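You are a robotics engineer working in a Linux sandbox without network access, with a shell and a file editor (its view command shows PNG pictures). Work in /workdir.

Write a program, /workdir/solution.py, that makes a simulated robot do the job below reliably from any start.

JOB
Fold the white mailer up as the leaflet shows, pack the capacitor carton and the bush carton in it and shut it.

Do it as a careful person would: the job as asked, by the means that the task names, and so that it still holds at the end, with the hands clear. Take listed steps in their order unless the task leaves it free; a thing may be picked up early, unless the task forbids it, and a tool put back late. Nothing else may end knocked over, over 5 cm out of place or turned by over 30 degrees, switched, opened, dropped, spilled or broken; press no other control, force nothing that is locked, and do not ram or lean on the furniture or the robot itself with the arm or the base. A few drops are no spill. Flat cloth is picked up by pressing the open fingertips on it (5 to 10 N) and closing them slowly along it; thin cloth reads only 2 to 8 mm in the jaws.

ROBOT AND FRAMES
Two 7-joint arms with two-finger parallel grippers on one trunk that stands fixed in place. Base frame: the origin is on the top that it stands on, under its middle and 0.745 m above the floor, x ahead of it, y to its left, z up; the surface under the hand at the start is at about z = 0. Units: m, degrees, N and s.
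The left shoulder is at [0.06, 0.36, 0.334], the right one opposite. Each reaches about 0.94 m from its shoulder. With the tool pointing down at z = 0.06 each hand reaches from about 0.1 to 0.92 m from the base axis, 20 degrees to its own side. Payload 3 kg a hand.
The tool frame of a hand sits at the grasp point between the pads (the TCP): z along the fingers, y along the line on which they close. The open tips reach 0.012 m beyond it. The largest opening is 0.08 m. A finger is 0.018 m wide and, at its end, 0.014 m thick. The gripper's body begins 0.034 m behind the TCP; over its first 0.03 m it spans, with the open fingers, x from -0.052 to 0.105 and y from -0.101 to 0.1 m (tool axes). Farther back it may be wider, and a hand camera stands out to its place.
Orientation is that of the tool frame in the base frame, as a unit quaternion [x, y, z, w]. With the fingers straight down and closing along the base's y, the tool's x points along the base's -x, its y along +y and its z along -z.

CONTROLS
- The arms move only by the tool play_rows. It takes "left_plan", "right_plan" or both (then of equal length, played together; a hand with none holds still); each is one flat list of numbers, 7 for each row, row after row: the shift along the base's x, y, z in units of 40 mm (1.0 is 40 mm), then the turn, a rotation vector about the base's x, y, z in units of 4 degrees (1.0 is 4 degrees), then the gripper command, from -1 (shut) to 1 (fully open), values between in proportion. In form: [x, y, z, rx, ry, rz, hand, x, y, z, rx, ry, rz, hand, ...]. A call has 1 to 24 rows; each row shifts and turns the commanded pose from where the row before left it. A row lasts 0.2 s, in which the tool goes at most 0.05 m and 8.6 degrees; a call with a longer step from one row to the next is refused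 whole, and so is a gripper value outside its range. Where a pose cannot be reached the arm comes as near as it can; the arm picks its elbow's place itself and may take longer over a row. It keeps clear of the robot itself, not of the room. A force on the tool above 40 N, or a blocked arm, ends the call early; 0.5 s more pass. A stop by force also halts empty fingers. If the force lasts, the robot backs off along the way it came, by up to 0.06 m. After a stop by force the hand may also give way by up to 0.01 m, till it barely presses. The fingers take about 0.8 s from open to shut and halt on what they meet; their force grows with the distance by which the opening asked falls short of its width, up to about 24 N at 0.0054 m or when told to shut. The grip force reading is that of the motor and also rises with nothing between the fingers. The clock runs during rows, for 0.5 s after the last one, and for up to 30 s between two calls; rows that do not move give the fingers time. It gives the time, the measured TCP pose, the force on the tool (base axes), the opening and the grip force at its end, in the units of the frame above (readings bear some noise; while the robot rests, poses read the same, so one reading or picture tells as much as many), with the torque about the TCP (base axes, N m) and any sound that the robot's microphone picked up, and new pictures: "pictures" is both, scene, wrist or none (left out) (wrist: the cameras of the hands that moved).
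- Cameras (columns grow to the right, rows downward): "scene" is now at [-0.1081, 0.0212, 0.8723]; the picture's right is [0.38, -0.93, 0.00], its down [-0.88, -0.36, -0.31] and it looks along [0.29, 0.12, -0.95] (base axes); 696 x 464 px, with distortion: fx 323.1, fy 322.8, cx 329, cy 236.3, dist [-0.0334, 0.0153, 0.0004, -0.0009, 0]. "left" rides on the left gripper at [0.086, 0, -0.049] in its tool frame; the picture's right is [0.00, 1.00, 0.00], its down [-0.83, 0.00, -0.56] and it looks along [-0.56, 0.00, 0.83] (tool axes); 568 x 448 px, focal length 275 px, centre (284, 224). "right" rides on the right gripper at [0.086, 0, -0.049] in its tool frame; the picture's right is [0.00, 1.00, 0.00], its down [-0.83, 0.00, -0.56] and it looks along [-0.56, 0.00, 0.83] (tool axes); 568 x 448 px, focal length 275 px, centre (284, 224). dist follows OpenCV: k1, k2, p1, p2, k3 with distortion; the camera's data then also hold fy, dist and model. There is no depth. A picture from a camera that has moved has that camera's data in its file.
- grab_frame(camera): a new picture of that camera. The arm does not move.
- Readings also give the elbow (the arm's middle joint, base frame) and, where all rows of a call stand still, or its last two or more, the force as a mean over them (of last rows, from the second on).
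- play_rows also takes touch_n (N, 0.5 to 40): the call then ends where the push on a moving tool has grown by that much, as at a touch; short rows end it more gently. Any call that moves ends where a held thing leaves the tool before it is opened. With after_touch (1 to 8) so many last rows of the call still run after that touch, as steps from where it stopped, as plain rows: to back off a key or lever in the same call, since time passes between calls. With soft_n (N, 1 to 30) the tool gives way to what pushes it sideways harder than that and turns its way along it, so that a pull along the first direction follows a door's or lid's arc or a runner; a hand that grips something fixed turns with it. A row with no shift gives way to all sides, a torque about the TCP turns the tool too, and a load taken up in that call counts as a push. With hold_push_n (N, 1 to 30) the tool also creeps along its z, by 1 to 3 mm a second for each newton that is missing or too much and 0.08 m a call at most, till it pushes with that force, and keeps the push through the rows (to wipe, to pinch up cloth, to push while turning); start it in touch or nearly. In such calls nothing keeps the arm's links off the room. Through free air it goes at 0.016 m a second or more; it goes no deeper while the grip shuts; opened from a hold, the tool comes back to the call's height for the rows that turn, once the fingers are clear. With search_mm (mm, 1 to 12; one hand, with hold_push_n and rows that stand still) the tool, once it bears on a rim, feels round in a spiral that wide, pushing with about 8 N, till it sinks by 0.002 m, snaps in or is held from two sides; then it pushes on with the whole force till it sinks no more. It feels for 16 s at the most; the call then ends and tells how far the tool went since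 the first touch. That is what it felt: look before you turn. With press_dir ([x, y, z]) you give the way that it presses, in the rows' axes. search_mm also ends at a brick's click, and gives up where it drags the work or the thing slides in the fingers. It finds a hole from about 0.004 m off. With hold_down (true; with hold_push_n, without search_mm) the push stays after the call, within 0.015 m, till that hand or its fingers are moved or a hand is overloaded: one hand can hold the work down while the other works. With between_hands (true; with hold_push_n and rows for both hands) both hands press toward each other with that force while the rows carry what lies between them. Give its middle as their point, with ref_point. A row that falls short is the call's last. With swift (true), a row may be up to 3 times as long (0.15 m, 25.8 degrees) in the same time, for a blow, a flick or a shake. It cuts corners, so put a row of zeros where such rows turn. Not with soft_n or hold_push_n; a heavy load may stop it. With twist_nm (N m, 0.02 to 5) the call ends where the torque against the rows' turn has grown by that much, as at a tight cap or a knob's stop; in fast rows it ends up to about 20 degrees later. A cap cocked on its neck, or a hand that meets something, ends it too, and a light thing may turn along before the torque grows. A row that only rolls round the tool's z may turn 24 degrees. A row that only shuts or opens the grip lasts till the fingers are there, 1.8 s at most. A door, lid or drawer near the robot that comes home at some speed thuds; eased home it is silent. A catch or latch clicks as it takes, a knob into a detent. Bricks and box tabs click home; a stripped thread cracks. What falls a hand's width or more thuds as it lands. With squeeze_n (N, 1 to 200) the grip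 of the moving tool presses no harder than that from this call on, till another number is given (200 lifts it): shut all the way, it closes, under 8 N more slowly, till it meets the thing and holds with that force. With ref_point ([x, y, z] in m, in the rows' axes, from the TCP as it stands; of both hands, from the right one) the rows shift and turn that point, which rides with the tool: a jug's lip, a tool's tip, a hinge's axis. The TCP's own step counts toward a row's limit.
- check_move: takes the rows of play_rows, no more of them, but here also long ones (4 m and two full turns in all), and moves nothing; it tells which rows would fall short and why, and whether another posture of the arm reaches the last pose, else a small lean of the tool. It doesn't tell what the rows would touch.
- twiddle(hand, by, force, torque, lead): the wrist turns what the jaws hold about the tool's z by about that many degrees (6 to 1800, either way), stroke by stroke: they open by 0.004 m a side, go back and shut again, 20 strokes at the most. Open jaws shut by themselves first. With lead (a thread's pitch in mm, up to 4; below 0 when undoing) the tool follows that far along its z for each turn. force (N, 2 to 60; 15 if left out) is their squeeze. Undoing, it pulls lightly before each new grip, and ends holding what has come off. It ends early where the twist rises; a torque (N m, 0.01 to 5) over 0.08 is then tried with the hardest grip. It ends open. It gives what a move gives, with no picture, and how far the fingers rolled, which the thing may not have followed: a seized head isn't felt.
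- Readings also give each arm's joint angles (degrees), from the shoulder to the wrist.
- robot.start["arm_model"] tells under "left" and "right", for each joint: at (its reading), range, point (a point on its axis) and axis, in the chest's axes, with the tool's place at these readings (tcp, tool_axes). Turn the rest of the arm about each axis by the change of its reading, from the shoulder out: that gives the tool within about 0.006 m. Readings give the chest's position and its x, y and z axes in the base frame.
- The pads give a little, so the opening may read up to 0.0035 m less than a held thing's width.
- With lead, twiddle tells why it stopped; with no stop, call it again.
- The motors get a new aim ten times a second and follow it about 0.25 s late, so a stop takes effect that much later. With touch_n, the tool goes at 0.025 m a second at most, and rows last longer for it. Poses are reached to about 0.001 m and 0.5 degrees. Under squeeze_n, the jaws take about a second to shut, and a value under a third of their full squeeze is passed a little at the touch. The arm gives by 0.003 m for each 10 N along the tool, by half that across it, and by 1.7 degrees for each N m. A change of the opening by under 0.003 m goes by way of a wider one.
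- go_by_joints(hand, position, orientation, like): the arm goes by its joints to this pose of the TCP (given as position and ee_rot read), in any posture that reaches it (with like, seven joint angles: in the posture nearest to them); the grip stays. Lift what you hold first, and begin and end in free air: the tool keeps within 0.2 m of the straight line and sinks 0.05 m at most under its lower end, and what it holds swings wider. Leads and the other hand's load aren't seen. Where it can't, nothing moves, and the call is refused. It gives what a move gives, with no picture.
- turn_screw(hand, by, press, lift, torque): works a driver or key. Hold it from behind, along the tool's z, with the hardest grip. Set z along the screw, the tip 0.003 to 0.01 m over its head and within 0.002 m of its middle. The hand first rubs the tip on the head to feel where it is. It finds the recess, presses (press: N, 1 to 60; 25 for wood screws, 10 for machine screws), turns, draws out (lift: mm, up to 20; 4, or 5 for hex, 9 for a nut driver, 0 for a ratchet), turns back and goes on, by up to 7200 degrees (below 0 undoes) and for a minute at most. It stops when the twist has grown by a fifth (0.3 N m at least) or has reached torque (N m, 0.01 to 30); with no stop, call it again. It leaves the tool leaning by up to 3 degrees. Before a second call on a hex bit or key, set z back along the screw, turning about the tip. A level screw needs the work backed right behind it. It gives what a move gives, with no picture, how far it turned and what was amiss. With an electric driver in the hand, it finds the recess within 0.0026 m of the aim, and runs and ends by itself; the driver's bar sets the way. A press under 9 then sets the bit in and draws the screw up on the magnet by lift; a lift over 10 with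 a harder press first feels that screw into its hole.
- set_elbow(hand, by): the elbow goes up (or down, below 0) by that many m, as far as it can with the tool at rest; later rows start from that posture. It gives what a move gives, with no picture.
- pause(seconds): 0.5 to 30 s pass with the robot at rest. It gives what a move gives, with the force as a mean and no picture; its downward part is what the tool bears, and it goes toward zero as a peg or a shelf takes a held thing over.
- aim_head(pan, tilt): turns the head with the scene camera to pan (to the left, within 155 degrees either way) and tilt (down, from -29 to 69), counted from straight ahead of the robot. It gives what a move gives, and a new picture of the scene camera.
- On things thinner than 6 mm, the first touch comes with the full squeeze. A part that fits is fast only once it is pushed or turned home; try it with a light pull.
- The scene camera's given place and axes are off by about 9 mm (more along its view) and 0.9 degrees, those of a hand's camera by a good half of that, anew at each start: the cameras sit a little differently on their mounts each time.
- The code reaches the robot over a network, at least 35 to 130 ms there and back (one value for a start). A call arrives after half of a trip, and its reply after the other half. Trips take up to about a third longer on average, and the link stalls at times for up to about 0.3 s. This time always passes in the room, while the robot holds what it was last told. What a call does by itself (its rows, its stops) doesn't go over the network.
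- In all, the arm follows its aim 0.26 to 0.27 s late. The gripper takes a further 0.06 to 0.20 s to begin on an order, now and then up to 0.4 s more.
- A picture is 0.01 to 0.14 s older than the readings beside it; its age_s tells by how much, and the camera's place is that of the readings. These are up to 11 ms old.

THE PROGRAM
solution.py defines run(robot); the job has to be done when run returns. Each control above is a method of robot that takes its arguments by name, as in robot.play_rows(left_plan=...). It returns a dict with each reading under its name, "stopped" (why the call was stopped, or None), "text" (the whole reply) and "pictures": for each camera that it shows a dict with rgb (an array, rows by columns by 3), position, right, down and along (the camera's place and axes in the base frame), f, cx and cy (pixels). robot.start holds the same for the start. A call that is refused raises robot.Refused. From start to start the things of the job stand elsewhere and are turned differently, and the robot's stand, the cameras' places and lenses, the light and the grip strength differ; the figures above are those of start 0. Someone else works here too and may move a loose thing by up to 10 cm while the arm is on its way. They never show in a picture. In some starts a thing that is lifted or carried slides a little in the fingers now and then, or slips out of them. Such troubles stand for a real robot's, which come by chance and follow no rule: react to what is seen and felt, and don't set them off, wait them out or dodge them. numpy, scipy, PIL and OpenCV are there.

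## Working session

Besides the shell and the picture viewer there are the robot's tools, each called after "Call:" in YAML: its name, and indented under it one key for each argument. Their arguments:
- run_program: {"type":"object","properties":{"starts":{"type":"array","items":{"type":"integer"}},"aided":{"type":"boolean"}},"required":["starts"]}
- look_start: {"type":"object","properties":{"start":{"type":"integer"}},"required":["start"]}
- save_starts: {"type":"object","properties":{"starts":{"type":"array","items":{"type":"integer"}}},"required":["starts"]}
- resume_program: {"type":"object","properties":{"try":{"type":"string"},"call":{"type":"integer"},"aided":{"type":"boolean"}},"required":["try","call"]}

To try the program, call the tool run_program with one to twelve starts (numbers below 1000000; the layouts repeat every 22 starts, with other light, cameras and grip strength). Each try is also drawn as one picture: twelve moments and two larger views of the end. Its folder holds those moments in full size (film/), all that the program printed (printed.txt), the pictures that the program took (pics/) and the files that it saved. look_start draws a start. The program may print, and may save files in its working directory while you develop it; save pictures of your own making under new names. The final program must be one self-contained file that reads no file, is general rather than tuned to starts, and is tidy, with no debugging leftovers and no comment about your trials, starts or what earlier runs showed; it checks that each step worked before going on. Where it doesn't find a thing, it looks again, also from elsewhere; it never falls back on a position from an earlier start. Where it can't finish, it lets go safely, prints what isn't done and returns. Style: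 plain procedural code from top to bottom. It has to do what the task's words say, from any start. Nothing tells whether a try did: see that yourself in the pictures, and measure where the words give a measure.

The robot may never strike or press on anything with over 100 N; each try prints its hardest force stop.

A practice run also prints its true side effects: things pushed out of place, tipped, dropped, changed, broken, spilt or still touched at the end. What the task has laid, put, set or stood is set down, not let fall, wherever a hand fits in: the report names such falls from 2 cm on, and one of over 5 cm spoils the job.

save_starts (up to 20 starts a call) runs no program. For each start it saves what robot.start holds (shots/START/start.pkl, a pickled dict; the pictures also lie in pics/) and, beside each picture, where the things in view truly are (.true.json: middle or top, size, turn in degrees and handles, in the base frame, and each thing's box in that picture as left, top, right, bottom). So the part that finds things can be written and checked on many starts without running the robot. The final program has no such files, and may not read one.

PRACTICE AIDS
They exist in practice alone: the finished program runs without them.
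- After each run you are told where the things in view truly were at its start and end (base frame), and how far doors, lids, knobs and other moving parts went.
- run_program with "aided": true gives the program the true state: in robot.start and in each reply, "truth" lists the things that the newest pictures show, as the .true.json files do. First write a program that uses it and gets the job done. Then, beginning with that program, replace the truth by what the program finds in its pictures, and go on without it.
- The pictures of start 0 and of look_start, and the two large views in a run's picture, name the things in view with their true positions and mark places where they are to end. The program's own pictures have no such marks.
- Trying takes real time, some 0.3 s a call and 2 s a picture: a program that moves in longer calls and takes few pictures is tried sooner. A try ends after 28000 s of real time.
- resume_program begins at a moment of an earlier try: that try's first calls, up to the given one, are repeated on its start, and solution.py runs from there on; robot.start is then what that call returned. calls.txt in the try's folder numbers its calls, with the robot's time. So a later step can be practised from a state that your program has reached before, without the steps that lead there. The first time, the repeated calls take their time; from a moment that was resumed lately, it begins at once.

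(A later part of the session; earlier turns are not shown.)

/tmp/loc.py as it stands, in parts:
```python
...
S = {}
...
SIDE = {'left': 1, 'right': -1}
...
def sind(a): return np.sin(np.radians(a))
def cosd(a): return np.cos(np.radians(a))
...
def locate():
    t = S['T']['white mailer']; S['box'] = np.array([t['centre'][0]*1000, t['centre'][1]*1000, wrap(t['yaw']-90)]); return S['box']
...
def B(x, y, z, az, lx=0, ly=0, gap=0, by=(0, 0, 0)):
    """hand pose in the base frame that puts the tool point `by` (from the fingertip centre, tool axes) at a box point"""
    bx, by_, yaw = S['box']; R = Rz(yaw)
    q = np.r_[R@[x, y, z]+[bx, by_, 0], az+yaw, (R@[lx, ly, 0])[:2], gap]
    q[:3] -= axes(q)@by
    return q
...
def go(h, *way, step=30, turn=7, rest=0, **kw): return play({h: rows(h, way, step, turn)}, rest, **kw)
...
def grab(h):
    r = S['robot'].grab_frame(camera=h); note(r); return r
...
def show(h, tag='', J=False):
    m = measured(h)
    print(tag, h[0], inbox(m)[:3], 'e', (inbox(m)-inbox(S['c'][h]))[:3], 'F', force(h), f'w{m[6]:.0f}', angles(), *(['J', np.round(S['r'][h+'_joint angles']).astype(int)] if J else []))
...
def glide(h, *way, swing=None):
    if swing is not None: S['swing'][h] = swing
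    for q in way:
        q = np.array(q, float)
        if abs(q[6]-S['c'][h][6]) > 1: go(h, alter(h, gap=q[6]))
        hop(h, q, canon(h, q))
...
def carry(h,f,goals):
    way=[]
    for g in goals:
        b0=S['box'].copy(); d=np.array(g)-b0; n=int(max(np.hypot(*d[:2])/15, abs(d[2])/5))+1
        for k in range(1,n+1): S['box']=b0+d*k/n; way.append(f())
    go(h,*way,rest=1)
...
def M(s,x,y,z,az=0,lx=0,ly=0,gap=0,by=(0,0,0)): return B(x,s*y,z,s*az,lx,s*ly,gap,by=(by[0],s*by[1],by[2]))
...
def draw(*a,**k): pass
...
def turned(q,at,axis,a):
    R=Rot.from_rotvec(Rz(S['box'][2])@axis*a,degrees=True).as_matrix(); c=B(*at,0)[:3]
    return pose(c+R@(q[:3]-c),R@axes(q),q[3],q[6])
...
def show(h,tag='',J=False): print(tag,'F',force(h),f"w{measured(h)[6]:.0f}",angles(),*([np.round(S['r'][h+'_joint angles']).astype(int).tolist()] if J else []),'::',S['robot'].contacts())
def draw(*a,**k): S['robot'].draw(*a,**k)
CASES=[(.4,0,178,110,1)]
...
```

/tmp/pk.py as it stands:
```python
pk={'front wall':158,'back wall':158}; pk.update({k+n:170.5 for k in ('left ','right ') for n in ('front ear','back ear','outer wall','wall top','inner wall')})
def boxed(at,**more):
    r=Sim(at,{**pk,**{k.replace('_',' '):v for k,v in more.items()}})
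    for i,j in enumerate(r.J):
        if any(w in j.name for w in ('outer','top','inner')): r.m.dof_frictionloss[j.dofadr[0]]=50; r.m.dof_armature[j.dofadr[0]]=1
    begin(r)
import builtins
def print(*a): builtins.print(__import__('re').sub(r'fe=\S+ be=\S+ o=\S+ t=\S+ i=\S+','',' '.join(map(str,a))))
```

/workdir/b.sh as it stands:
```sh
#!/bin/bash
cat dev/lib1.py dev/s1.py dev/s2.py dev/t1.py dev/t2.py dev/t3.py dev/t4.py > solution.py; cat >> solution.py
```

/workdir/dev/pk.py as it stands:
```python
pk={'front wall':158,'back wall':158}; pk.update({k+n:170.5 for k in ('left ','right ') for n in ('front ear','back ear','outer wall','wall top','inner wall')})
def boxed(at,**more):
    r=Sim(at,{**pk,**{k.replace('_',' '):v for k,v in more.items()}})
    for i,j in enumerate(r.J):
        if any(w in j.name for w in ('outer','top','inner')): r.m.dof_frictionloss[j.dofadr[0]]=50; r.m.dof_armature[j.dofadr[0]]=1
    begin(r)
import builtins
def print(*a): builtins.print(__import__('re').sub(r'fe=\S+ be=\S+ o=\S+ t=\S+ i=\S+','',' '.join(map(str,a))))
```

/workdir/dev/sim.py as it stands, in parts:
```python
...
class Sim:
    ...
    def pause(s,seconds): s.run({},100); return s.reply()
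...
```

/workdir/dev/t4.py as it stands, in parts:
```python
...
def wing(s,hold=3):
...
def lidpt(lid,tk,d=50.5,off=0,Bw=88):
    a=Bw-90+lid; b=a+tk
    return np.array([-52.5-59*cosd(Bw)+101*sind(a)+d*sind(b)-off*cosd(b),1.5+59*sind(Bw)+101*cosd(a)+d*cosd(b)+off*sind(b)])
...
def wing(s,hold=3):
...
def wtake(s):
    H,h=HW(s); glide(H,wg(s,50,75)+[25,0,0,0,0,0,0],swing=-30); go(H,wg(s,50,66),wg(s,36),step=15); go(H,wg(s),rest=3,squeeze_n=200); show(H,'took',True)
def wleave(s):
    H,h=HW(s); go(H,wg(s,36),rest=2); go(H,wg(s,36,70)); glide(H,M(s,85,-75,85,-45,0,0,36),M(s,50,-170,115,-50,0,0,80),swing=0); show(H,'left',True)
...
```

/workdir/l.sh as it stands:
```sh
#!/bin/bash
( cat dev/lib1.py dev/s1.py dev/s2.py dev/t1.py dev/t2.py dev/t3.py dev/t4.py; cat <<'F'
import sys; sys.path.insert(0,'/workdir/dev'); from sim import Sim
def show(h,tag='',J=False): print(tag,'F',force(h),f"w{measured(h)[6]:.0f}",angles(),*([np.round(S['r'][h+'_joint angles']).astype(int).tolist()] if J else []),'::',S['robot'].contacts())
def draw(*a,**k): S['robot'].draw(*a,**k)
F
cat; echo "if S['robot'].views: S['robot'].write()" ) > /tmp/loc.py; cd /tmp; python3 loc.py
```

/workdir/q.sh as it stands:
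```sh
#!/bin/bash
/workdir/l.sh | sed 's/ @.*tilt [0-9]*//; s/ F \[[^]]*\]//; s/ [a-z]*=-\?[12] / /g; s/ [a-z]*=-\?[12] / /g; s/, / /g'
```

```bash
cd /workdir; cat >> dev/t4.py <<'E'
def wg(s,gap=0,r=45,a=84,out=0): return M(s,52.5+r*cosd(a),-42,1.5+r*sind(a),-90,90-a,-out,gap)
def tuck(h='left',top=112,V=1,y=40,ly=10):
    s=SIDE[h]; sh=show if V else lambda *a:0
    G=lambda a,gap=0,x=-60,z=161,d=18:turned(M(s,x,y,z+d,90,0,ly,gap),(x,0,z),[0,1,0],a); F=lambda p,lean,dx=0,dz=0:M(s,p[0]+dx,y,p[1]+dz,90,lean,0,80,by=(0,42,-46))
    glide(h,G(0,80,-68,d=70),swing=0); go(h,G(0,80,-68),step=12); go(h,G(-3,20,-64),G(-3),rest=4); sh(h,'grip',True)
    go(h,G(20,x=-62,z=160.5),G(45,x=-66,z=160),turn=4,rest=1); sh(h,'bent',True)
    go(h,G(18,x=-60,z=160.5)); go(h,G(18,80,x=-60,z=162),rest=2); sh(h,'open'); go(h,F(lidpt(0,22,Bw=86),0,25,10)); sh(h,'off',True)
    go(h,F(lidpt(0,22,Bw=84),0,1,6),*[F(lidpt(-k/15,k,Bw=84),np.interp(k,[75,110],[0,15]),1,0) for k in np.linspace(25,top,12)],step=6,rest=1); sh(h,top,True); draw('top',((90,0),))
    go(h,F(lidpt(0,70),0,8,5),F(lidpt(0,45),0,12,55)); show(h,'rest',True)
def shut(h='right',V=1,x0=107,pre=1):
    s=SIDE[h]; sh=show if V else lambda *a:0; R=lambda x,z,lean=18,e=-9:B(x,0,z,0,lean,0,80,by=(e,0,0))
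    S['box'][0]=x0
    glide(h,R(60,200,25),swing=0); go(h,R(-20,205,35,9)); sh(h,'above',True); T=lambda lid,tk,d:lidpt(lid,tk,d,1.5,88)
    go(h,R(*T(0,60,30),35,9),R(*T(8,68,30),35,9),R(*T(25,70,30),30,9),R(*T(45,68,30),26,9),R(*T(60,64,30),30,9),R(*T(76,60,30),35,9),step=7,rest=1); sh(h,'creased',True); S['robot'].pause(seconds=10)
    go(h,R(*T(55,60,30),25,9),R(*T(35,55,30),20,9),R(48,150),step=10,rest=1); sh(h,'rest',True)
    for w in ((48,125),(48,108),(42,92),(41,80),(44,70),(46,63)): go(h,R(*w),step=4,rest=1); sh(h,w)
    go(h,R(52,66),R(60,80),R(55,110),R(20,110),step=8); sh(h,'off'); go(h,R(30,61,15,9),step=4,rest=1); sh(h,'home',True); S['robot'].pause(seconds=20); go(h,R(22,100)); show(h,'end')
E
cat > /tmp/sh.py <<'E'
exec(open('/tmp/pk.py').read())
for mu,dx,w,tk,v in CASES:
    boxed((235,-65,0),left_lid_wing=w,right_lid_wing=w)
    S['robot'].m.geom('table').friction[0]=mu; S['box'][0]+=dx; wtake(1); go('right',wg(1,out=12)); tuck(top=tk,V=v)
    glide('left',[240,175,240,70,15,0,80]); carry('right',lambda:wg(1),[(170,-20,0),(110,0,0)]); show('right','foot',True)
    go('right',wg(1,36),rest=2); go('right',wg(1,36,72),wg(1,36,72)+[50,0,10,0,0,0,0]); show('right','left',True)
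    shut(V=v,x0=107+dx/2)
E
( echo "CASES=[(.4,0,178,112,1)]"; cat /tmp/sh.py ) | ./q.sh | cut -c1-230
```

```text
took w3 F=84 B=83 w=94 w=94 [-11 14 49 161 -25 16 -28] ::  !Rleaf:3
grip w-0 F=85 B=86 w=94 w=66 [74 -14 -1 162 -1 22 -16] :: L.tip+/tuckflap:19.4 L.tip-/tuckflap:18.7 R.body/-wing:3.3 !Lpole:-35 !Lpost:8
bent w0 F=85 B=85 lid=3 tuck=44 w=94 w=63 [83 2 -28 144 49 65 -65] :: L.tip+/tuckflap:22.2 L.tip-/tuckflap:23.2 R.body/-wing:4.5 !Lpost:11
open w80 F=84 B=86 tuck=20 w=94 w=70 :: L.tip+/tuckflap:21.3 L.tip-/tuckflap:20.4 R.body/-wing:3.9
off w80 F=84 B=86 tuck=20 w=94 w=70 [81 -10 -7 155 -2 35 -14] :: R.body/-wing:1.0 !Lpost:-0
112 w80 F=83 B=80 tuck=110 w=94 w=74 [83 0 -10 153 26 34 -40] :: L.body/tuckflap:4.2 R.body/-wing:1.0 R.body/tuckflap:0.6 !Lpost:-20
rest w80 F=84 B=81 tuck=62 w=94 w=73 [81 -15 -9 153 -3 41 -15] :: L.body/tuckflap:1.3 R.body/-wing:0.8 R.body/tuckflap:0.5 !gap29L.blockR.body !Lpost:10
foot w3 F=84 B=81 tuck=62 w=94 w=85 [12 13 49 164 -22 11 -8] :: R.body/-wing:0.6 !Lpole:0
left w36 F=84 B=81 tuck=62 w=94 w=85 [-23 7 81 162 -5 20 -27] :: 
above w80 F=84 B=81 tuck=62 w=94 w=85 [90 -16 -18 155 35 57 -130] ::  !~r:4 !gap27L.blockR.body
creased w80 F=84 B=81 tuck=60 w=94 w=85 [85 13 -21 146 48 51 -157] :: R.tip+/tuckflap:2.5 R.tip-/tuckflap:2.4 back/foot:0.3 lid/post:5.5
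rest w80 F=84 B=81 tuck=60 w=94 w=85 [88 -7 -20 155 22 40 -130] :: 
(48 125) w80 F=84 B=81 tuck=60 w=94 w=85 :: 
(48 108) w80 F=84 B=81 tuck=60 w=94 w=85 :: 
(42 92) w80 F=84 B=81 tuck=60 w=94 w=85 :: 
(41 80) w80 F=84 B=81 tuck=60 w=94 w=85 :: 
(44 70) w80 F=84 B=81 tuck=60 w=94 w=85 :: 
(46 63) w80 F=83 B=81 tuck=60 w=94 w=85 :: 
off w80 F=81 B=81 tuck=60 w=94 w=85 :: 
home w80 F=81 B=81 tuck=60 w=94 w=85 [94 7 -15 156 42 25 -140] ::  !Rpost:-4
end w80 F=81 B=81 tuck=60 w=94 w=85 ::  !Rpost:7
```

```bash
cd /workdir; cat >> dev/t4.py <<'E'
def shut(h='right',V=1,x0=107,pre=1):
    s=SIDE[h]; sh=show if V else lambda *a:0; R=lambda x,z,lean=18,e=-9:B(x,0,z,0,lean,0,80,by=(e,0,0))
    glide(h,R(60,215,15),swing=0); go(h,R(-50,215,15,9)); sh(h,'above',True); A=lambda a,r,lean=20:R(-53+r*sind(a),60+r*cosd(a),lean,9)
    go(h,R(-46,172,15,9),A(10,104,15),A(30,106),step=7,rest=1); sh(h,30,True)
    go(h,A(50,109),A(70,112,25),A(86,114,30),step=7,rest=1); sh(h,'creased',True); S['robot'].pause(seconds=10)
    go(h,A(65,116),A(45,120),R(42,155),step=10,rest=1); sh(h,'rest',True)
    go(h,R(45,125),R(47,106),step=5,rest=1); sh(h,'on')
    carry(h,lambda:R(47,106),[(x0,0,0)]); sh(h,'foot',True)
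    for w in ((42,92),(41,80),(44,70),(46,63)): go(h,R(*w),step=4,rest=1); sh(h,w)
    go(h,R(52,66),R(60,80),R(55,110),R(20,110,25),step=8); sh(h,'off'); go(h,R(36,61,18,9),step=4,rest=1); sh(h,'home',True); S['robot'].pause(seconds=20); go(h,R(42,100)); show(h,'end')
E
cat > /tmp/sh.py <<'E'
exec(open('/tmp/pk.py').read())
for mu,dx,w,tk,v in CASES:
    boxed((235,-65,0),left_lid_wing=w,right_lid_wing=w)
    S['robot'].m.geom('table').friction[0]=mu; S['box'][0]+=dx; wtake(1); carry('right',lambda:wg(1),[(255,-30,0)]); tuck(top=tk,V=v)
    glide('left',[240,175,240,70,15,0,80]); carry('right',lambda:wg(1),[(150,0,0)])
    go('right',wg(1,36),rest=2); go('right',wg(1,36,72),wg(1,36,72)+[50,0,10,0,0,0,0])
    shut(V=v,x0=107+dx/2)
E
( echo "CASES=[(.4,0,178,112,1)]"; cat /tmp/sh.py ) | ./q.sh | cut -c1-230
```

```text
took w3 F=84 B=83 w=94 w=94 [-11 14 49 161 -25 16 -28] ::  !Rleaf:3
grip w2 F=84 B=87 w=94 w=94 [70 -19 -1 167 2 22 -23] :: L.tip+/tuckflap:17.6 L.tip-/tuckflap:16.7 !Rleaf:1 !Lpole:-23
bent w0 F=86 B=84 lid=3 tuck=45 w=94 w=94 [82 -1 -32 147 45 66 -66] :: L.tip+/tuckflap:23.6 L.tip-/tuckflap:20.2 !gap18L.bodyR.block
open w80 F=84 B=85 tuck=20 w=94 w=94 :: L.tip+/tuckflap:20.5 L.tip-/tuckflap:18.6 !gap18L.bodyR.block
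off w80 F=84 B=85 tuck=20 w=94 w=94 [75 -15 -6 160 -3 35 -18] ::  !gap22L.bodyR.wrist
112 w80 F=84 B=80 tuck=110 w=94 w=94 [81 -3 -12 157 24 34 -42] :: L.body/tuckflap:2.3 !gap17L.bodyR.wrist
rest w80 F=84 B=85 tuck=62 w=94 w=94 [76 -20 -8 158 -4 42 -19] :: L.body/tuckflap:1.3 R.body/tuckflap:1.0 !gap14L.bodyR.wrist
above w80 F=84 B=80 tuck=62 w=94 w=94 [81 -22 -1 158 19 48 -114] ::  !Lpole:0 !Rleaf:12 !~r:4 !gap20L.blockR.body !Rpost:-19
30 w80 F=84 B=91 lid=25 tuck=64 w=94 w=94 [79 -9 -9 156 26 43 -130] :: R.tip+/tuckflap:1.5 R.tip-/tuckflap:1.5 back/-walltop:0.4 back/+walltop:0.4 !Rpost:-23
creased w80 F=84 B=91 lid=81 tuck=58 w=94 w=94 [73 13 -13 145 41 47 -155] :: R.tip+/tuckflap:1.7 R.tip-/tuckflap:1.5 back/-walltop:0.4 back/+walltop:0.4 front/tuckflap:0.3
rest w80 F=84 B=91 lid=47 tuck=58 w=94 w=94 [77 -5 -14 152 22 43 -134] :: R.tip+/tuckflap:0.8 R.tip-/tuckflap:1.3 back/-walltop:0.3 back/+walltop:0.3 front/tuckflap:0.3
on w80 F=84 B=91 lid=55 tuck=61 w=94 w=94 :: R.tip+/tuckflap:0.4 R.tip-/tuckflap:0.5 back/-walltop:0.2 back/+walltop:0.2
foot w80 F=84 B=90 lid=55 tuck=72 w=94 w=94 [81 1 -10 155 31 34 -137] :: R.tip+/tuckflap:0.7 R.tip-/tuckflap:0.9 back/foot:0.9 back/-walltop:0.2 back/+walltop:0.2
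(42 92) w80 F=84 B=84 lid=66 tuck=87 w=94 w=94 :: R.tip+/tuckflap:0.9 R.tip-/tuckflap:0.9 back/foot:1.5
(41 80) w80 F=84 B=82 lid=74 tuck=94 w=94 w=94 :: R.tip+/tuckflap:1.0 R.tip-/tuckflap:1.0 back/foot:1.6
(44 70) w80 F=84 B=82 lid=80 tuck=91 w=94 w=94 :: R.tip+/tuckflap:0.9 R.tip-/tuckflap:0.9 back/foot:1.2
(46 63) w80 F=84 B=83 lid=82 tuck=90 w=94 w=94 :: R.tip+/tuckflap:0.8 R.tip-/tuckflap:0.8 back/foot:0.9
off w80 F=80 B=80 lid=71 tuck=87 w=94 w=94 :: R.tip+/tuckflap:0.9 R.tip-/tuckflap:1.0 back/foot:1.3 front/tuckflap:0.8
home w80 F=80 B=81 lid=59 tuck=93 w=94 w=94 [84 8 -8 155 42 28 -143] :: R.block/tuckflap:0.8 R.body/tuckflap:1.6 R.fin+/front:0.2 R.fin-/front:0.2 R.tip+/tuckflap:1.5 R.tip-/tuckflap:1.5 back/foot:2.4
end w80 F=80 B=81 lid=44 tuck=66 w=94 w=94 :: R.block/tuckflap:0.6 R.body/tuckflap:1.1 R.fin-/tuckflap:0.2 back/foot:0.6
```

```bash
cd /workdir; cat >> dev/t4.py <<'E'
def shut(h='right',V=1,x0=107,pre=1):
    s=SIDE[h]; sh=show if V else lambda *a:0; R=lambda x,z,lx=18,ly=0:B(x,0,z,-45,lx,ly,80,by=(-9,-40,0)); L=lambda x,z,lx=12,ly=-17:B(x,-55,z,-45,lx,ly,80,by=(9,40,0))
    glide(h,R(60,215,15),swing=0); go(h,R(-62,215,15)); sh(h,'above',True); A=lambda a,r,lean=20:R(-65+r*sind(a),64+r*cosd(a),lean)
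    go(h,R(-58,176,15),A(10,104,15),A(30,106),step=7,rest=1); sh(h,30,True)
    go(h,A(50,109),A(70,112,22),A(86,116,25),step=7,rest=1); sh(h,'creased',True); S['robot'].pause(seconds=10)
    go(h,A(65,120),A(45,125),R(42,155),step=10,rest=1); sh(h,'rest',True)
    go(h,R(45,125),R(47,106),step=5,rest=1); sh(h,'on')
    carry(h,lambda:R(47,106),[(x0,0,0)]); sh(h,'foot',True)
    for w in ((42,92),(41,80,18),(43,70,20,-4)): go(h,R(*w),step=4,rest=1); sh(h,w)
    for w in ((2,72,16,-12),(12,68),(25,61)): go(h,L(*w),step=3,turn=2,rest=1); sh(h,w,True)
    S['robot'].pause(seconds=20); go(h,L(25,100)); show(h,'end')
E
sed -i 's/(150,0,0)/(170,0,0)/' /tmp/sh.py
( echo "CASES=[(.4,0,178,112,1)]"; cat /tmp/sh.py ) | ./q.sh | cut -c1-230 | tail -n +8
```

```text
above w80 F=84 B=80 tuck=62 w=94 w=94 [76 -29 3 163 21 51 -71] ::  !Lpole:0 !Rleaf:11 !Rpost:8
30 w80 F=84 B=91 lid=4 tuck=100 w=94 w=94 [74 -16 -5 162 25 44 -85] :: R.tip-/tuckflap:2.0 back/-walltop:0.2 back/+walltop:0.2 !Rpost:2
creased w80 F=84 B=91 lid=67 tuck=71 w=94 w=94 [71 5 -11 153 36 40 -107] :: R.tip+/lid:1.4 R.tip-/tuckflap:3.3 back/-walltop:0.3 back/+walltop:0.3
rest w80 F=84 B=91 lid=38 tuck=62 w=94 w=94 [71 -12 -9 158 20 45 -88] :: R.tip+/lid:1.2 R.tip-/tuckflap:1.2 back/-walltop:0.2 back/+walltop:0.2
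on w80 F=84 B=91 lid=53 tuck=62 w=94 w=94 :: R.tip+/tuckflap:1.9 R.tip-/tuckflap:0.4 back/-walltop:0.2 back/+walltop:0.2
foot w80 F=84 B=89 lid=53 tuck=81 w=94 w=94 [77 -7 -5 163 31 33 -90] :: R.tip+/tuckflap:2.4 R.tip-/tuckflap:2.6 back/foot:1.2 back/-walltop:0.2 back/+walltop:0.2
(42 92) w80 F=84 B=87 lid=60 tuck=99 w=94 w=94 :: R.tip+/lid:2.3 R.tip-/tuckflap:4.2 back/foot:1.9 !Rpost:10
(41 80 18) w80 F=84 B=83 lid=72 tuck=101 w=94 w=94 :: R.tip+/lid:3.3 R.tip-/tuckflap:4.7 back/foot:2.3 !Rpost:9
(43 70 20 -4) w80 F=84 B=81 lid=84 tuck=93 w=94 w=94 :: R.tip+/lid:3.4 R.tip-/tuckflap:4.2 back/foot:1.8 !Rpost:11
(2 72 16 -12) w80 F=80 B=83 lid=87 tuck=83 w=94 w=94 [81 2 -1 162 71 19 -123] :: R.tip+/lid:2.9 R.tip-/tuckflap:4.0 back/foot:1.7 front/tuckflap:1.0
(12 68) w80 F=80 B=91 lid=83 tuck=91 w=94 w=94 [82 3 0 161 88 14 -140] :: R.tip+/lid:2.7 R.tip-/tuckflap:0.2 front/tuckflap:1.0 !Rj5:88
(25 61) w80 F=80 B=91 lid=90 tuck=88 w=94 w=94 [81 5 -1 160 89 15 -143] :: R.tip+/lid:2.3 back/-walltop:0.3 back/+walltop:0.3 front/tuckflap:1.0 !Rj5:89
end w80 F=80 B=91 lid=90 tuck=88 w=94 w=94 :: R.tip+/lid:1.8 back/-walltop:0.3 back/+walltop:0.3 front/tuckflap:0.7 !Rj5:80
```

```bash
cd /workdir; ( echo "CASES=[(.4,4,178,112,0),(.4,-4,178,112,0),(.8,0,178,118,0),(.3,0,185,105,0)]"; cat /tmp/sh.py ) | ./q.sh | cut -c1-150 | grep -v took
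cat >> dev/t4.py <<'E'
def tail():
    glide('left',[300,120,170,70,0,0,80],M(-1,85,-75,85,-65,0,0,50)); wtake(-1); carry('left',lambda:wg(-1),[(235,25,0)]); wing(-1); glide('right',[290,-160,140,-70,0,0,80]); carry('left',lambda:wg(-1),[(232,-25,0)]); wleave(-1); grab('scene'); locate()
    glide('right',M(1,85,-75,85,-45,0,0,50)); wtake(1); carry('right',lambda:wg(1),[(235,-65,0)]); wing(1)
    go('left',B(20,130,200,40,10,0,80)); carry('right',lambda:wg(1),[(250,-30,0)]); grab('scene'); locate(); tuck()
    glide('left',[240,175,240,70,15,0,80]); carry('right',lambda:wg(1),[(170,0,0)])
    go('right',wg(1,36),rest=2); go('right',wg(1,36,72),wg(1,36,72)+[50,0,10,0,0,0,0]); grab('scene'); locate(); shut()
E
./b.sh <<'E'
def main():
    glide('right',[350,-280,150,-100,0,0,80],swing=0); tail()
E
```

```text
rest w80 F=84 B=85 tuck=62 w=94 w=94 [76 -20 -8 158 -4 42 -19] :: L.body/tuckflap:2.3 L.tip+/tuckflap:27.8 L.tip-/tuckflap:24.3 R.body/tuckflap:0.6 !R
end w80 F=80 B=91 lid=90 tuck=88 w=94 w=94 :: R.tip+/lid:3.3 R.tip+/tuckflap:2.4 R.tip-/tuckflap:4.5 back/foot:2.1 back/-walltop:0.3 back/+walltop:0.3
rest w80 F=84 B=85 tuck=62 w=94 w=94 [76 -20 -8 158 -4 42 -19] :: L.body/tuckflap:2.3 L.tip+/tuckflap:30.0 L.tip-/tuckflap:26.2 R.body/tuckflap:0.6 !R
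end w80 F=80 B=91 lid=90 tuck=88 w=94 w=94 :: R.tip+/lid:3.4 R.tip+/tuckflap:2.3 R.tip-/tuckflap:4.5 back/foot:2.5 back/-walltop:0.3 back/+walltop:0.3
rest w80 F=84 B=84 tuck=66 w=94 w=94 [76 -20 -8 158 -4 42 -19] :: L.body/tuckflap:2.2 L.tip+/tuckflap:27.2 L.tip-/tuckflap:24.9 R.body/tuckflap:1.0 !R
end w81 F=77 B=77 lid=72 tuck=18 w=94 w=94 :: R.body/lid:15.4 R.body/tuckflap:16.4 R.fin-/front:0.4 R.fin-/tuckflap:46.7 R.tip+/lid:72.7 R.tip-/tuckfl
rest w80 F=84 B=86 tuck=58 w=98 w=94 [75 -20 -8 158 -4 42 -19] :: L.body/tuckflap:15.2 L.tip+/tuckflap:30.9 L.tip-/tuckflap:25.8 R.body/tuckflap:0.7 !
end w80 F=80 B=91 lid=90 tuck=88 w=98 w=94 :: R.tip+/lid:3.2 R.tip+/tuckflap:2.2 R.tip-/tuckflap:4.2 back/foot:1.8 back/-walltop:0.3 back/+walltop:0.3
```

Call:
resume_program:
  try: "102_start0"
  call: 270
  aided: true

```text
start 0: the program ran to its end; ended at 706 s after 91 calls; force stops 1, the hardest at 52 N; side effects: none; picture: runs/103_start0/film.png
truly, at the start (base frame, m): white mailer middle [0.19, -0.055, 0.002], turned 111.0 degrees; capacitor carton middle [0.035, 0.228, 0.009], turned -47.0 degrees; white mailer inside top [0.187, -0.057, 0.003], turned 111.0 degrees; bush carton middle [0.17, 0.215, 0.009], turned -129.0 degrees; mailer leaflet middle [0.495, -0.199, 0.133], turned -80.0 degrees; yellow t-shirt middle [0.311, 0.308, 0.032], its own corners (two of the hem, then the upper outer ends) [[0.29, 0.365, 0.001], [0.337, 0.315, 0.001], [0.301, 0.202, 0.004], [0.275, 0.28, 0.001]], the middle of its top edge [0.278, 0.293, 0.059], 18% lying open; switch base leaflet middle [0.579, 0.662, 0.468], turned -90.0 degrees; green shorts middle [0.601, 0.264, 0.031], its own corners (two of the hem, then the upper outer ends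) [[0.638, 0.233, 0.001], [0.675, 0.33, 0.002], [0.484, 0.33, 0.002], [0.559, 0.211, 0.002]], the middle of its top edge [0.5, 0.178, 0.001], 22% lying open; white mailer left front ear middle [0.304, -0.127, 0.002], turned to -0.0 degrees (shut 90.0, open 0.0); white mailer front wall middle [0.267, -0.026, 0.002], turned to 0.0 degrees (shut 90.0, open 0.0); white mailer right front ear middle [0.227, 0.075, 0.002], turned to -0.0 degrees (shut 90.0, open 0.0); white mailer left outer wall middle [0.233, -0.165, 0.002], turned to -0.0 degrees (shut 90.0, open 0.0); white mailer left wall top middle [0.245, -0.196, 0.002], turned to 0.0 degrees (shut 90.0, open 0.0); white mailer left inner wall middle [0.256, -0.226, 0.002], turned to 0.0 degrees (shut 90.0, open 0.0)
truly, at the end (base frame, m): white mailer middle [0.122, -0.009, 0.002], turned 106.0 degrees; capacitor carton middle [0.035, 0.228, 0.009], turned -47.0 degrees; white mailer lid middle [0.121, -0.009, 0.059], turned to 90.5 degrees (shut 90.0, open 0.0); white mailer left wall top middle [0.145, -0.091, 0.061], turned to 76.1 degrees (shut 90.0, open 0.0); white mailer tuck flap middle [0.17, 0.005, 0.031], turned to 88.8 degrees (shut 90.0, open 0.0); white mailer front wall middle [0.175, 0.006, 0.031], turned to 83.2 degrees (shut 90.0, open 0.0); white mailer left lid wing middle [0.141, -0.08, 0.038], turned to 98.7 degrees (shut 90.0, open 0.0); white mailer left front ear middle [0.177, -0.082, 0.032], turned to 89.4 degrees (shut 90.0, open 0.0); white mailer left inner wall middle [0.144, -0.087, 0.033], turned to 103.0 degrees (shut 90.0, open 0.0); white mailer left outer wall middle [0.146, -0.094, 0.031], turned to 89.7 degrees (shut 90.0, open 0.0); white mailer back wall middle [0.072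, -0.023, 0.031], turned to 91.3 degrees (shut 90.0, open 0.0); white mailer left back ear middle [0.117, -0.099, 0.029], turned to 89.5 degrees (shut 90.0, open 0.0); white mailer right wall top middle [0.098, 0.073, 0.061], turned to 78.1 degrees (shut 90.0, open 0.0); white mailer right inner wall middle [0.099, 0.069, 0.033], turned to 101.1 degrees (shut 90.0, open 0.0); white mailer right front ear middle [0.13, 0.082, 0.032], turned to 89.4 degrees (shut 90.0, open 0.0); white mailer right outer wall middle [0.097, 0.076, 0.031], turned to 89.6 degrees (shut 90.0, open 0.0)
truly, parts that move: white mailer left front ear turns from 90 (shut) to 0 (open) degrees: -0 at the start, -0 to 89.5 on the way, 89.4 at the end; white mailer front wall turns from 90 (shut) to 0 (open) degrees: 0 at the start, 0 to 87.2 on the way, 83.2 at the end; white mailer right front ear turns from 90 (shut) to 0 (open) degrees: -0 at the start, -0 to 89.5 on the way, 89.4 at the end; white mailer left outer wall turns from 90 (shut) to 0 (open) degrees: -0 at the start, -0 to 89.7 on the way, 89.7 at the end; white mailer left wall top turns from 90 (shut) to 0 (open) degrees: 0 at the start, 0 to 76.2 on the way, 76.1 at the end; white mailer left inner wall turns from 90 (shut) to 0 (open) degrees: 0 at the start, 0 to 103 on the way, 103 at the end; white mailer right inner wall turns from 90 (shut) to 0 (open) degrees: 101.7 at the start, 101.1 to 101.7 on the way, 101.1 at the end; white mailer right outer wall turns from 90 (shut) to 0 (open) degrees: 89.6 at the start, 89.6 to 89.6 on the way, 89.6 at the end
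.8 -0.5] w80 B=82 lid=1 tuck=36 w=99 w=99 @[172.  -2.   2.] 0 tilt 0 J [ 74 -30   5 164  22  51 -72]
30 r [-32.9 -33.3 163.4] e [-0.3  1.3  0.1] F [-0.2  0.4  1.8] w79 F=83 B=83 lid=12 tuck=98 w=98 w=99 @[171.  -1.   2.] 0 tilt 0 J [ 72 -16  -2 162  26  45 -86]
   MOVED bush carton [0.173, -0.026, 0.012] [0.161, -0.034, 0.012]
creased r [ 30.7 -34.9  81.7] e [-0.1 -0.2  0.4] F [0.3 0.1 1.5] w80 F=83 B=91 lid=66 tuck=72 w=98 w=99 @[154.  -8.   2.] 11 tilt 0 J [  67    5   -8  154   36   40 -107]
   MOVED bush carton [0.161, -0.034, 0.012] [0.158, -0.034, 0.012]
rest r [ 21.9 -33.4 161.8] e [0.7 1.3 0. ] F [-0.5  0.5 -0.5] w80 F=83 B=91 lid=39 tuck=56 w=98 w=99 @[150.  -8.   2.] 12 tilt 0 J [ 66 -12  -5 158  21  45 -90]
   MOVED bush carton [0.158, -0.034, 0.012] [0.155, -0.035, 0.012]
on r [ 25.6 -34.3 113.3] e [-0.6  0.4  0.5] F [ 0.1 -0.5  0.4] w80 F=83 B=91 lid=49 tuck=65 w=98 w=99 @[146.  -9.   2.] 12 tilt 0
   MOVED bush carton [0.155, -0.035, 0.012] [0.12, -0.038, 0.012]
foot r [ 27.  -35.1 112.2] e [ 0.9 -0.4 -0.6] F [ 2.6 -0.7  0.8] w80 F=83 B=91 lid=42 tuck=95 w=98 w=99 @[111. -12.   2.] 16 tilt 0 J [ 72  -7   1 163  32  34 -90]
   MOVED bush carton [0.12, -0.038, 0.012] [0.115, -0.043, 0.012]
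(42, 92) r [ 22.5 -34.8  97.9] e [ 1.4 -0.1 -0.9] F [ 2.3 -0.1  1.1] w80 F=83 B=91 lid=46 tuck=106 w=98 w=99 @[108. -16.   2.] 11 tilt 0
(41, 80, 18) r [ 20.8 -33.8  87.5] e [0.7 0.9 0.7] F [1.9 1.2 0.5] w80 F=83 B=91 lid=51 tuck=110 w=98 w=99 @[108. -16.   2.] 10 tilt 0
(43, 70, 20, -4) r [ 20.5 -35.5  76.6] e [-1.5 -0.7  1.4] F [1.4 0.4 4.3] w80 F=83 B=91 lid=62 tuck=112 w=98 w=99 @[108. -16.   2.] 10 tilt 0
   MOVED bush carton [0.114, -0.044, 0.012] [0.115, -0.035, 0.012]
(2, 72, 16, -12) r [ 24.6 -21.5  73.2] e [ 0.5 -1.   0.1] F [ 3.3 -3.2  6. ] w80 F=83 B=91 lid=74 tuck=98 w=98 w=99 @[107.  -7.   2.] 13 tilt 0 J [  75    2    5  162   68   19 -121]
   MOVED bush carton [0.115, -0.035, 0.012] [0.121, -0.036, 0.012]
(12, 68) r [ 33.4 -21.9  73.7] e [-1.1 -0.8  0.1] F [-1.7  0.5  4.2] w80 F=83 B=91 lid=80 tuck=96 w=98 w=99 @[113.  -8.   2.] 14 tilt 0 J [  75    3    6  162   88   14 -139]
   MOVED bush carton [0.121, -0.036, 0.012] [0.131, -0.036, 0.012]
(25, 61) r [ 45.2 -21.5  67.1] e [-2.3 -0.3  0.5] F [-1.9 -1.1  3.8] w80 F=83 B=91 lid=89 tuck=90 w=98 w=99 @[121.  -9.   2.] 16 tilt 0 J [  74    5    5  160   88   15 -141]
end r [ 47.2 -21.4 105.5] e [-0.3 -0.3 -0.1] F [ 0.5  0.5 -0.1] w80 F=83 B=91 lid=90 tuck=89 w=98 w=99 @[122.  -9.   2.] 16 tilt 0
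```

```bash
cd /workdir; grep -v MOVED runs/103_start0/printed.txt | head -24 | cut -c1-200; grep -n -i "heard\|stopped" runs/103_start0/texts.txt | cut -c1-200
```

```text
took l [57.4 42.9 47. ] e [0.2 0.9 0.7] F [-0.1 -0.   0.1] w3 F=86 B=83 @[243. -56.   3.] -50 tilt 2 J [ 42  25  16 132 -12  31 -72]
behind r [ -49.7 -114.1  108.2] e [-0.3  0.4 -0.2] F [ 0.2 -0.2 -1.3] w79 F=86 @[234.  23.   3.] 0 tilt 2 J [ 80 -12 -20 169  16  30 -49]
90 r [ -2.6 -73.2 111.1] e [-1.5 -0.5 -0.7] F [-2.3 -3.8  0.3] w52 F=87 lid=5 w=88 @[233.  24.   6.] 0 tilt 4 J [ 82  -3 -28 158  40  36 -99]
again r [ -46.1 -140.1  111.1] e [-0.1 -0.1 -0.9] F [-0.2 -0.2  0.7] w0 F=87 B=89 w=42 @[234.  23.   4.] 0 tilt 3 J [  83  -11  -37  167   33   44 -160]
120 r [-31.4 -98.4 104.6] e [0.3 0.6 0.4] F [ 0.1 -2.6  0. ] w59 F=86 w=141 @[232.  25.   5.] -2 tilt 2 J [  87   -3  -37  160   47   46 -176]
160 r [-51.9 -85.5 101.8] e [0.1 0.7 1.4] F [ 1.2 -1.4 -0.1] w79 F=84 lid=-5 w=172 @[233.  24.   3.] -1 tilt 1 J [  89   -2  -35  161   54   44 -178]
rest r [ -12.9 -138.6  108.5] e [-0.2  1.3 -0.1] F [ 0.6 -0.2  1. ] w80 F=84 w=99 @[233.  23.   2.] 0 tilt 1 J [  83  -10  -38  165   25   40 -154]
left l [ 50.2 170.2 114.7] e [ 0.2  0.2 -0.3] F [0.5 0.  0.2] w80 w=99 @[231. -26.   2.] 0 tilt 0 J [ 44 -14   0 173   0  22 -87]
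took r [ 57.4 -41.4  46.5] e [0.2 0.6 0.2] F [-0.1 -0.   0. ] w3 F=84 B=87 lid=-1 w=99 @[231. -26.   2.] 0 tilt 0 J [  3  15  41 157 -20  17 -27]
behind l [-49.5 114.3 108.3] e [-0.1 -0.2 -0.1] F [ 0.4  0.6 -0.5] w80 F=84 lid=-1 @[233. -64.   2.] 0 tilt 0 J [104  -8 -41 163  15  30 -45]
90 l [ -2.9  74.5 111.7] e [-1.8  1.8 -0.1] F [-0.3  3.3 -0.8] w50 F=85 lid=3 w=82 @[232. -65.   4.] 1 tilt 2 J [103   2 -45 153  44  38 -99]
again l [-44.6 139.4 109.7] e [ 1.4 -0.6 -2.3] F [-1.  -0.4  0.5] w0 F=86 w=40 w=99 @[234. -64.   2.] 0 tilt 1 J [ 102   -7  -51  161   37   44 -159]
120 l [-31.   99.6 102.5] e [ 0.7  0.6 -1.7] F [ 0.3  2.4 -0.1] w60 F=84 w=140 @[232. -66.   2.] 1 tilt 0 J [ 104    4  -49  154   54   48 -177]
160 l [-52.6  88.2 100.3] e [-0.6  1.9 -0.1] F [ 0.7  0.8 -0.6] w80 F=84 lid=-4 w=172 @[232. -66.   2.] 1 tilt 0 J [ 105    3  -47  156   59   46 -178]
rest l [-11.9 142.3 107.9] e [ 0.9  2.4 -0.7] F [-0.4  0.5 -0.5] w80 F=84 w=99 @[233. -64.   2.] 0 tilt 0 J [ 104   -7  -53  161   28   39 -152]
grip l [-60.1  39.7 177.9] e [ 0.8 -0.3 -1.1] F [ 0.1  0.  -0.2] w3 F=84 B=86 lid=2 tuck=-1 w=99 w=99 @[250. -29.   2.] 0 tilt 0 J [ 70 -19  -1 167   2  22 -22]
bent l [-53.   39.1 173.3] e [ 0.3 -0.9  0.5] F [1.2 0.6 4.8] w3 F=83 B=86 lid=1 tuck=48 w=99 w=99 @[249. -30.   2.] 0 tilt 0 J [ 81  -1 -30 147  45  66 -66]
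open l [-54.3  39.9 179. ] e [ 0.1 -0.1 -0.1] F [-0.  -0.  -0.1] w80 F=83 B=86 lid=1 tuck=20 w=99 w=99 @[249. -29.   2.] 0 tilt 0
off l [-64.8  40.2 173.3] e [0.2 0.2 0.2] F [ 0.1  0.8 -0.7] w80 F=83 B=86 lid=1 tuck=20 w=99 w=99 @[249. -29.   2.] 0 tilt 0 J [ 75 -16  -5 161  -3  35 -17]
   !! ['stopped in row 20 (left hand): the force on the tool passed its limit at 52 N (the readings are from after the stop); the commanded pose is now the measured one']
112 l [-77.1  37.6 142. ] e [0. 0. 0.] F [-0.2  0.4  3.3] w80 F=82 B=82 lid=-2 tuck=71 w=99 w=99 @[250. -31.   2.] 0 tilt 0 J [ 76 -10  -5 162   3  28 -21]
rest l [-54.2  42.2 208.8] e [-0.6  2.2  1.5] F [-0.3 -0.2 -0.4] w80 F=82 B=82 lid=1 tuck=36 w=99 w=99 @[251. -30.   2.] 0 tilt 0 J [ 73 -20  -5 158   0  42 -22]
above r [-84.1 -35.2 219.6] e [-1.  -0.5 -1.1] F [ 0.3  0.8 -0.5] w80 B=82 lid=1 tuck=36 w=99 w=99 @[172.  -2.   2.] 0 tilt 0 J [ 74 -30   5 164  22  51 -72]
30 r [-32.9 -33.3 163.4] e [-0.3  1.3  0.1] F [-0.2  0.4  1.8] w79 F=83 B=83 lid=12 tuck=98 w=98 w=99 @[171.  -1.   2.] 0 tilt 0 J [ 72 -16  -2 162  26  45 -86]
771:stopped in row 20 (left hand): the force on the tool passed its limit at 52 N (the readings are from after the stop); the commanded pose is now the measured one
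```

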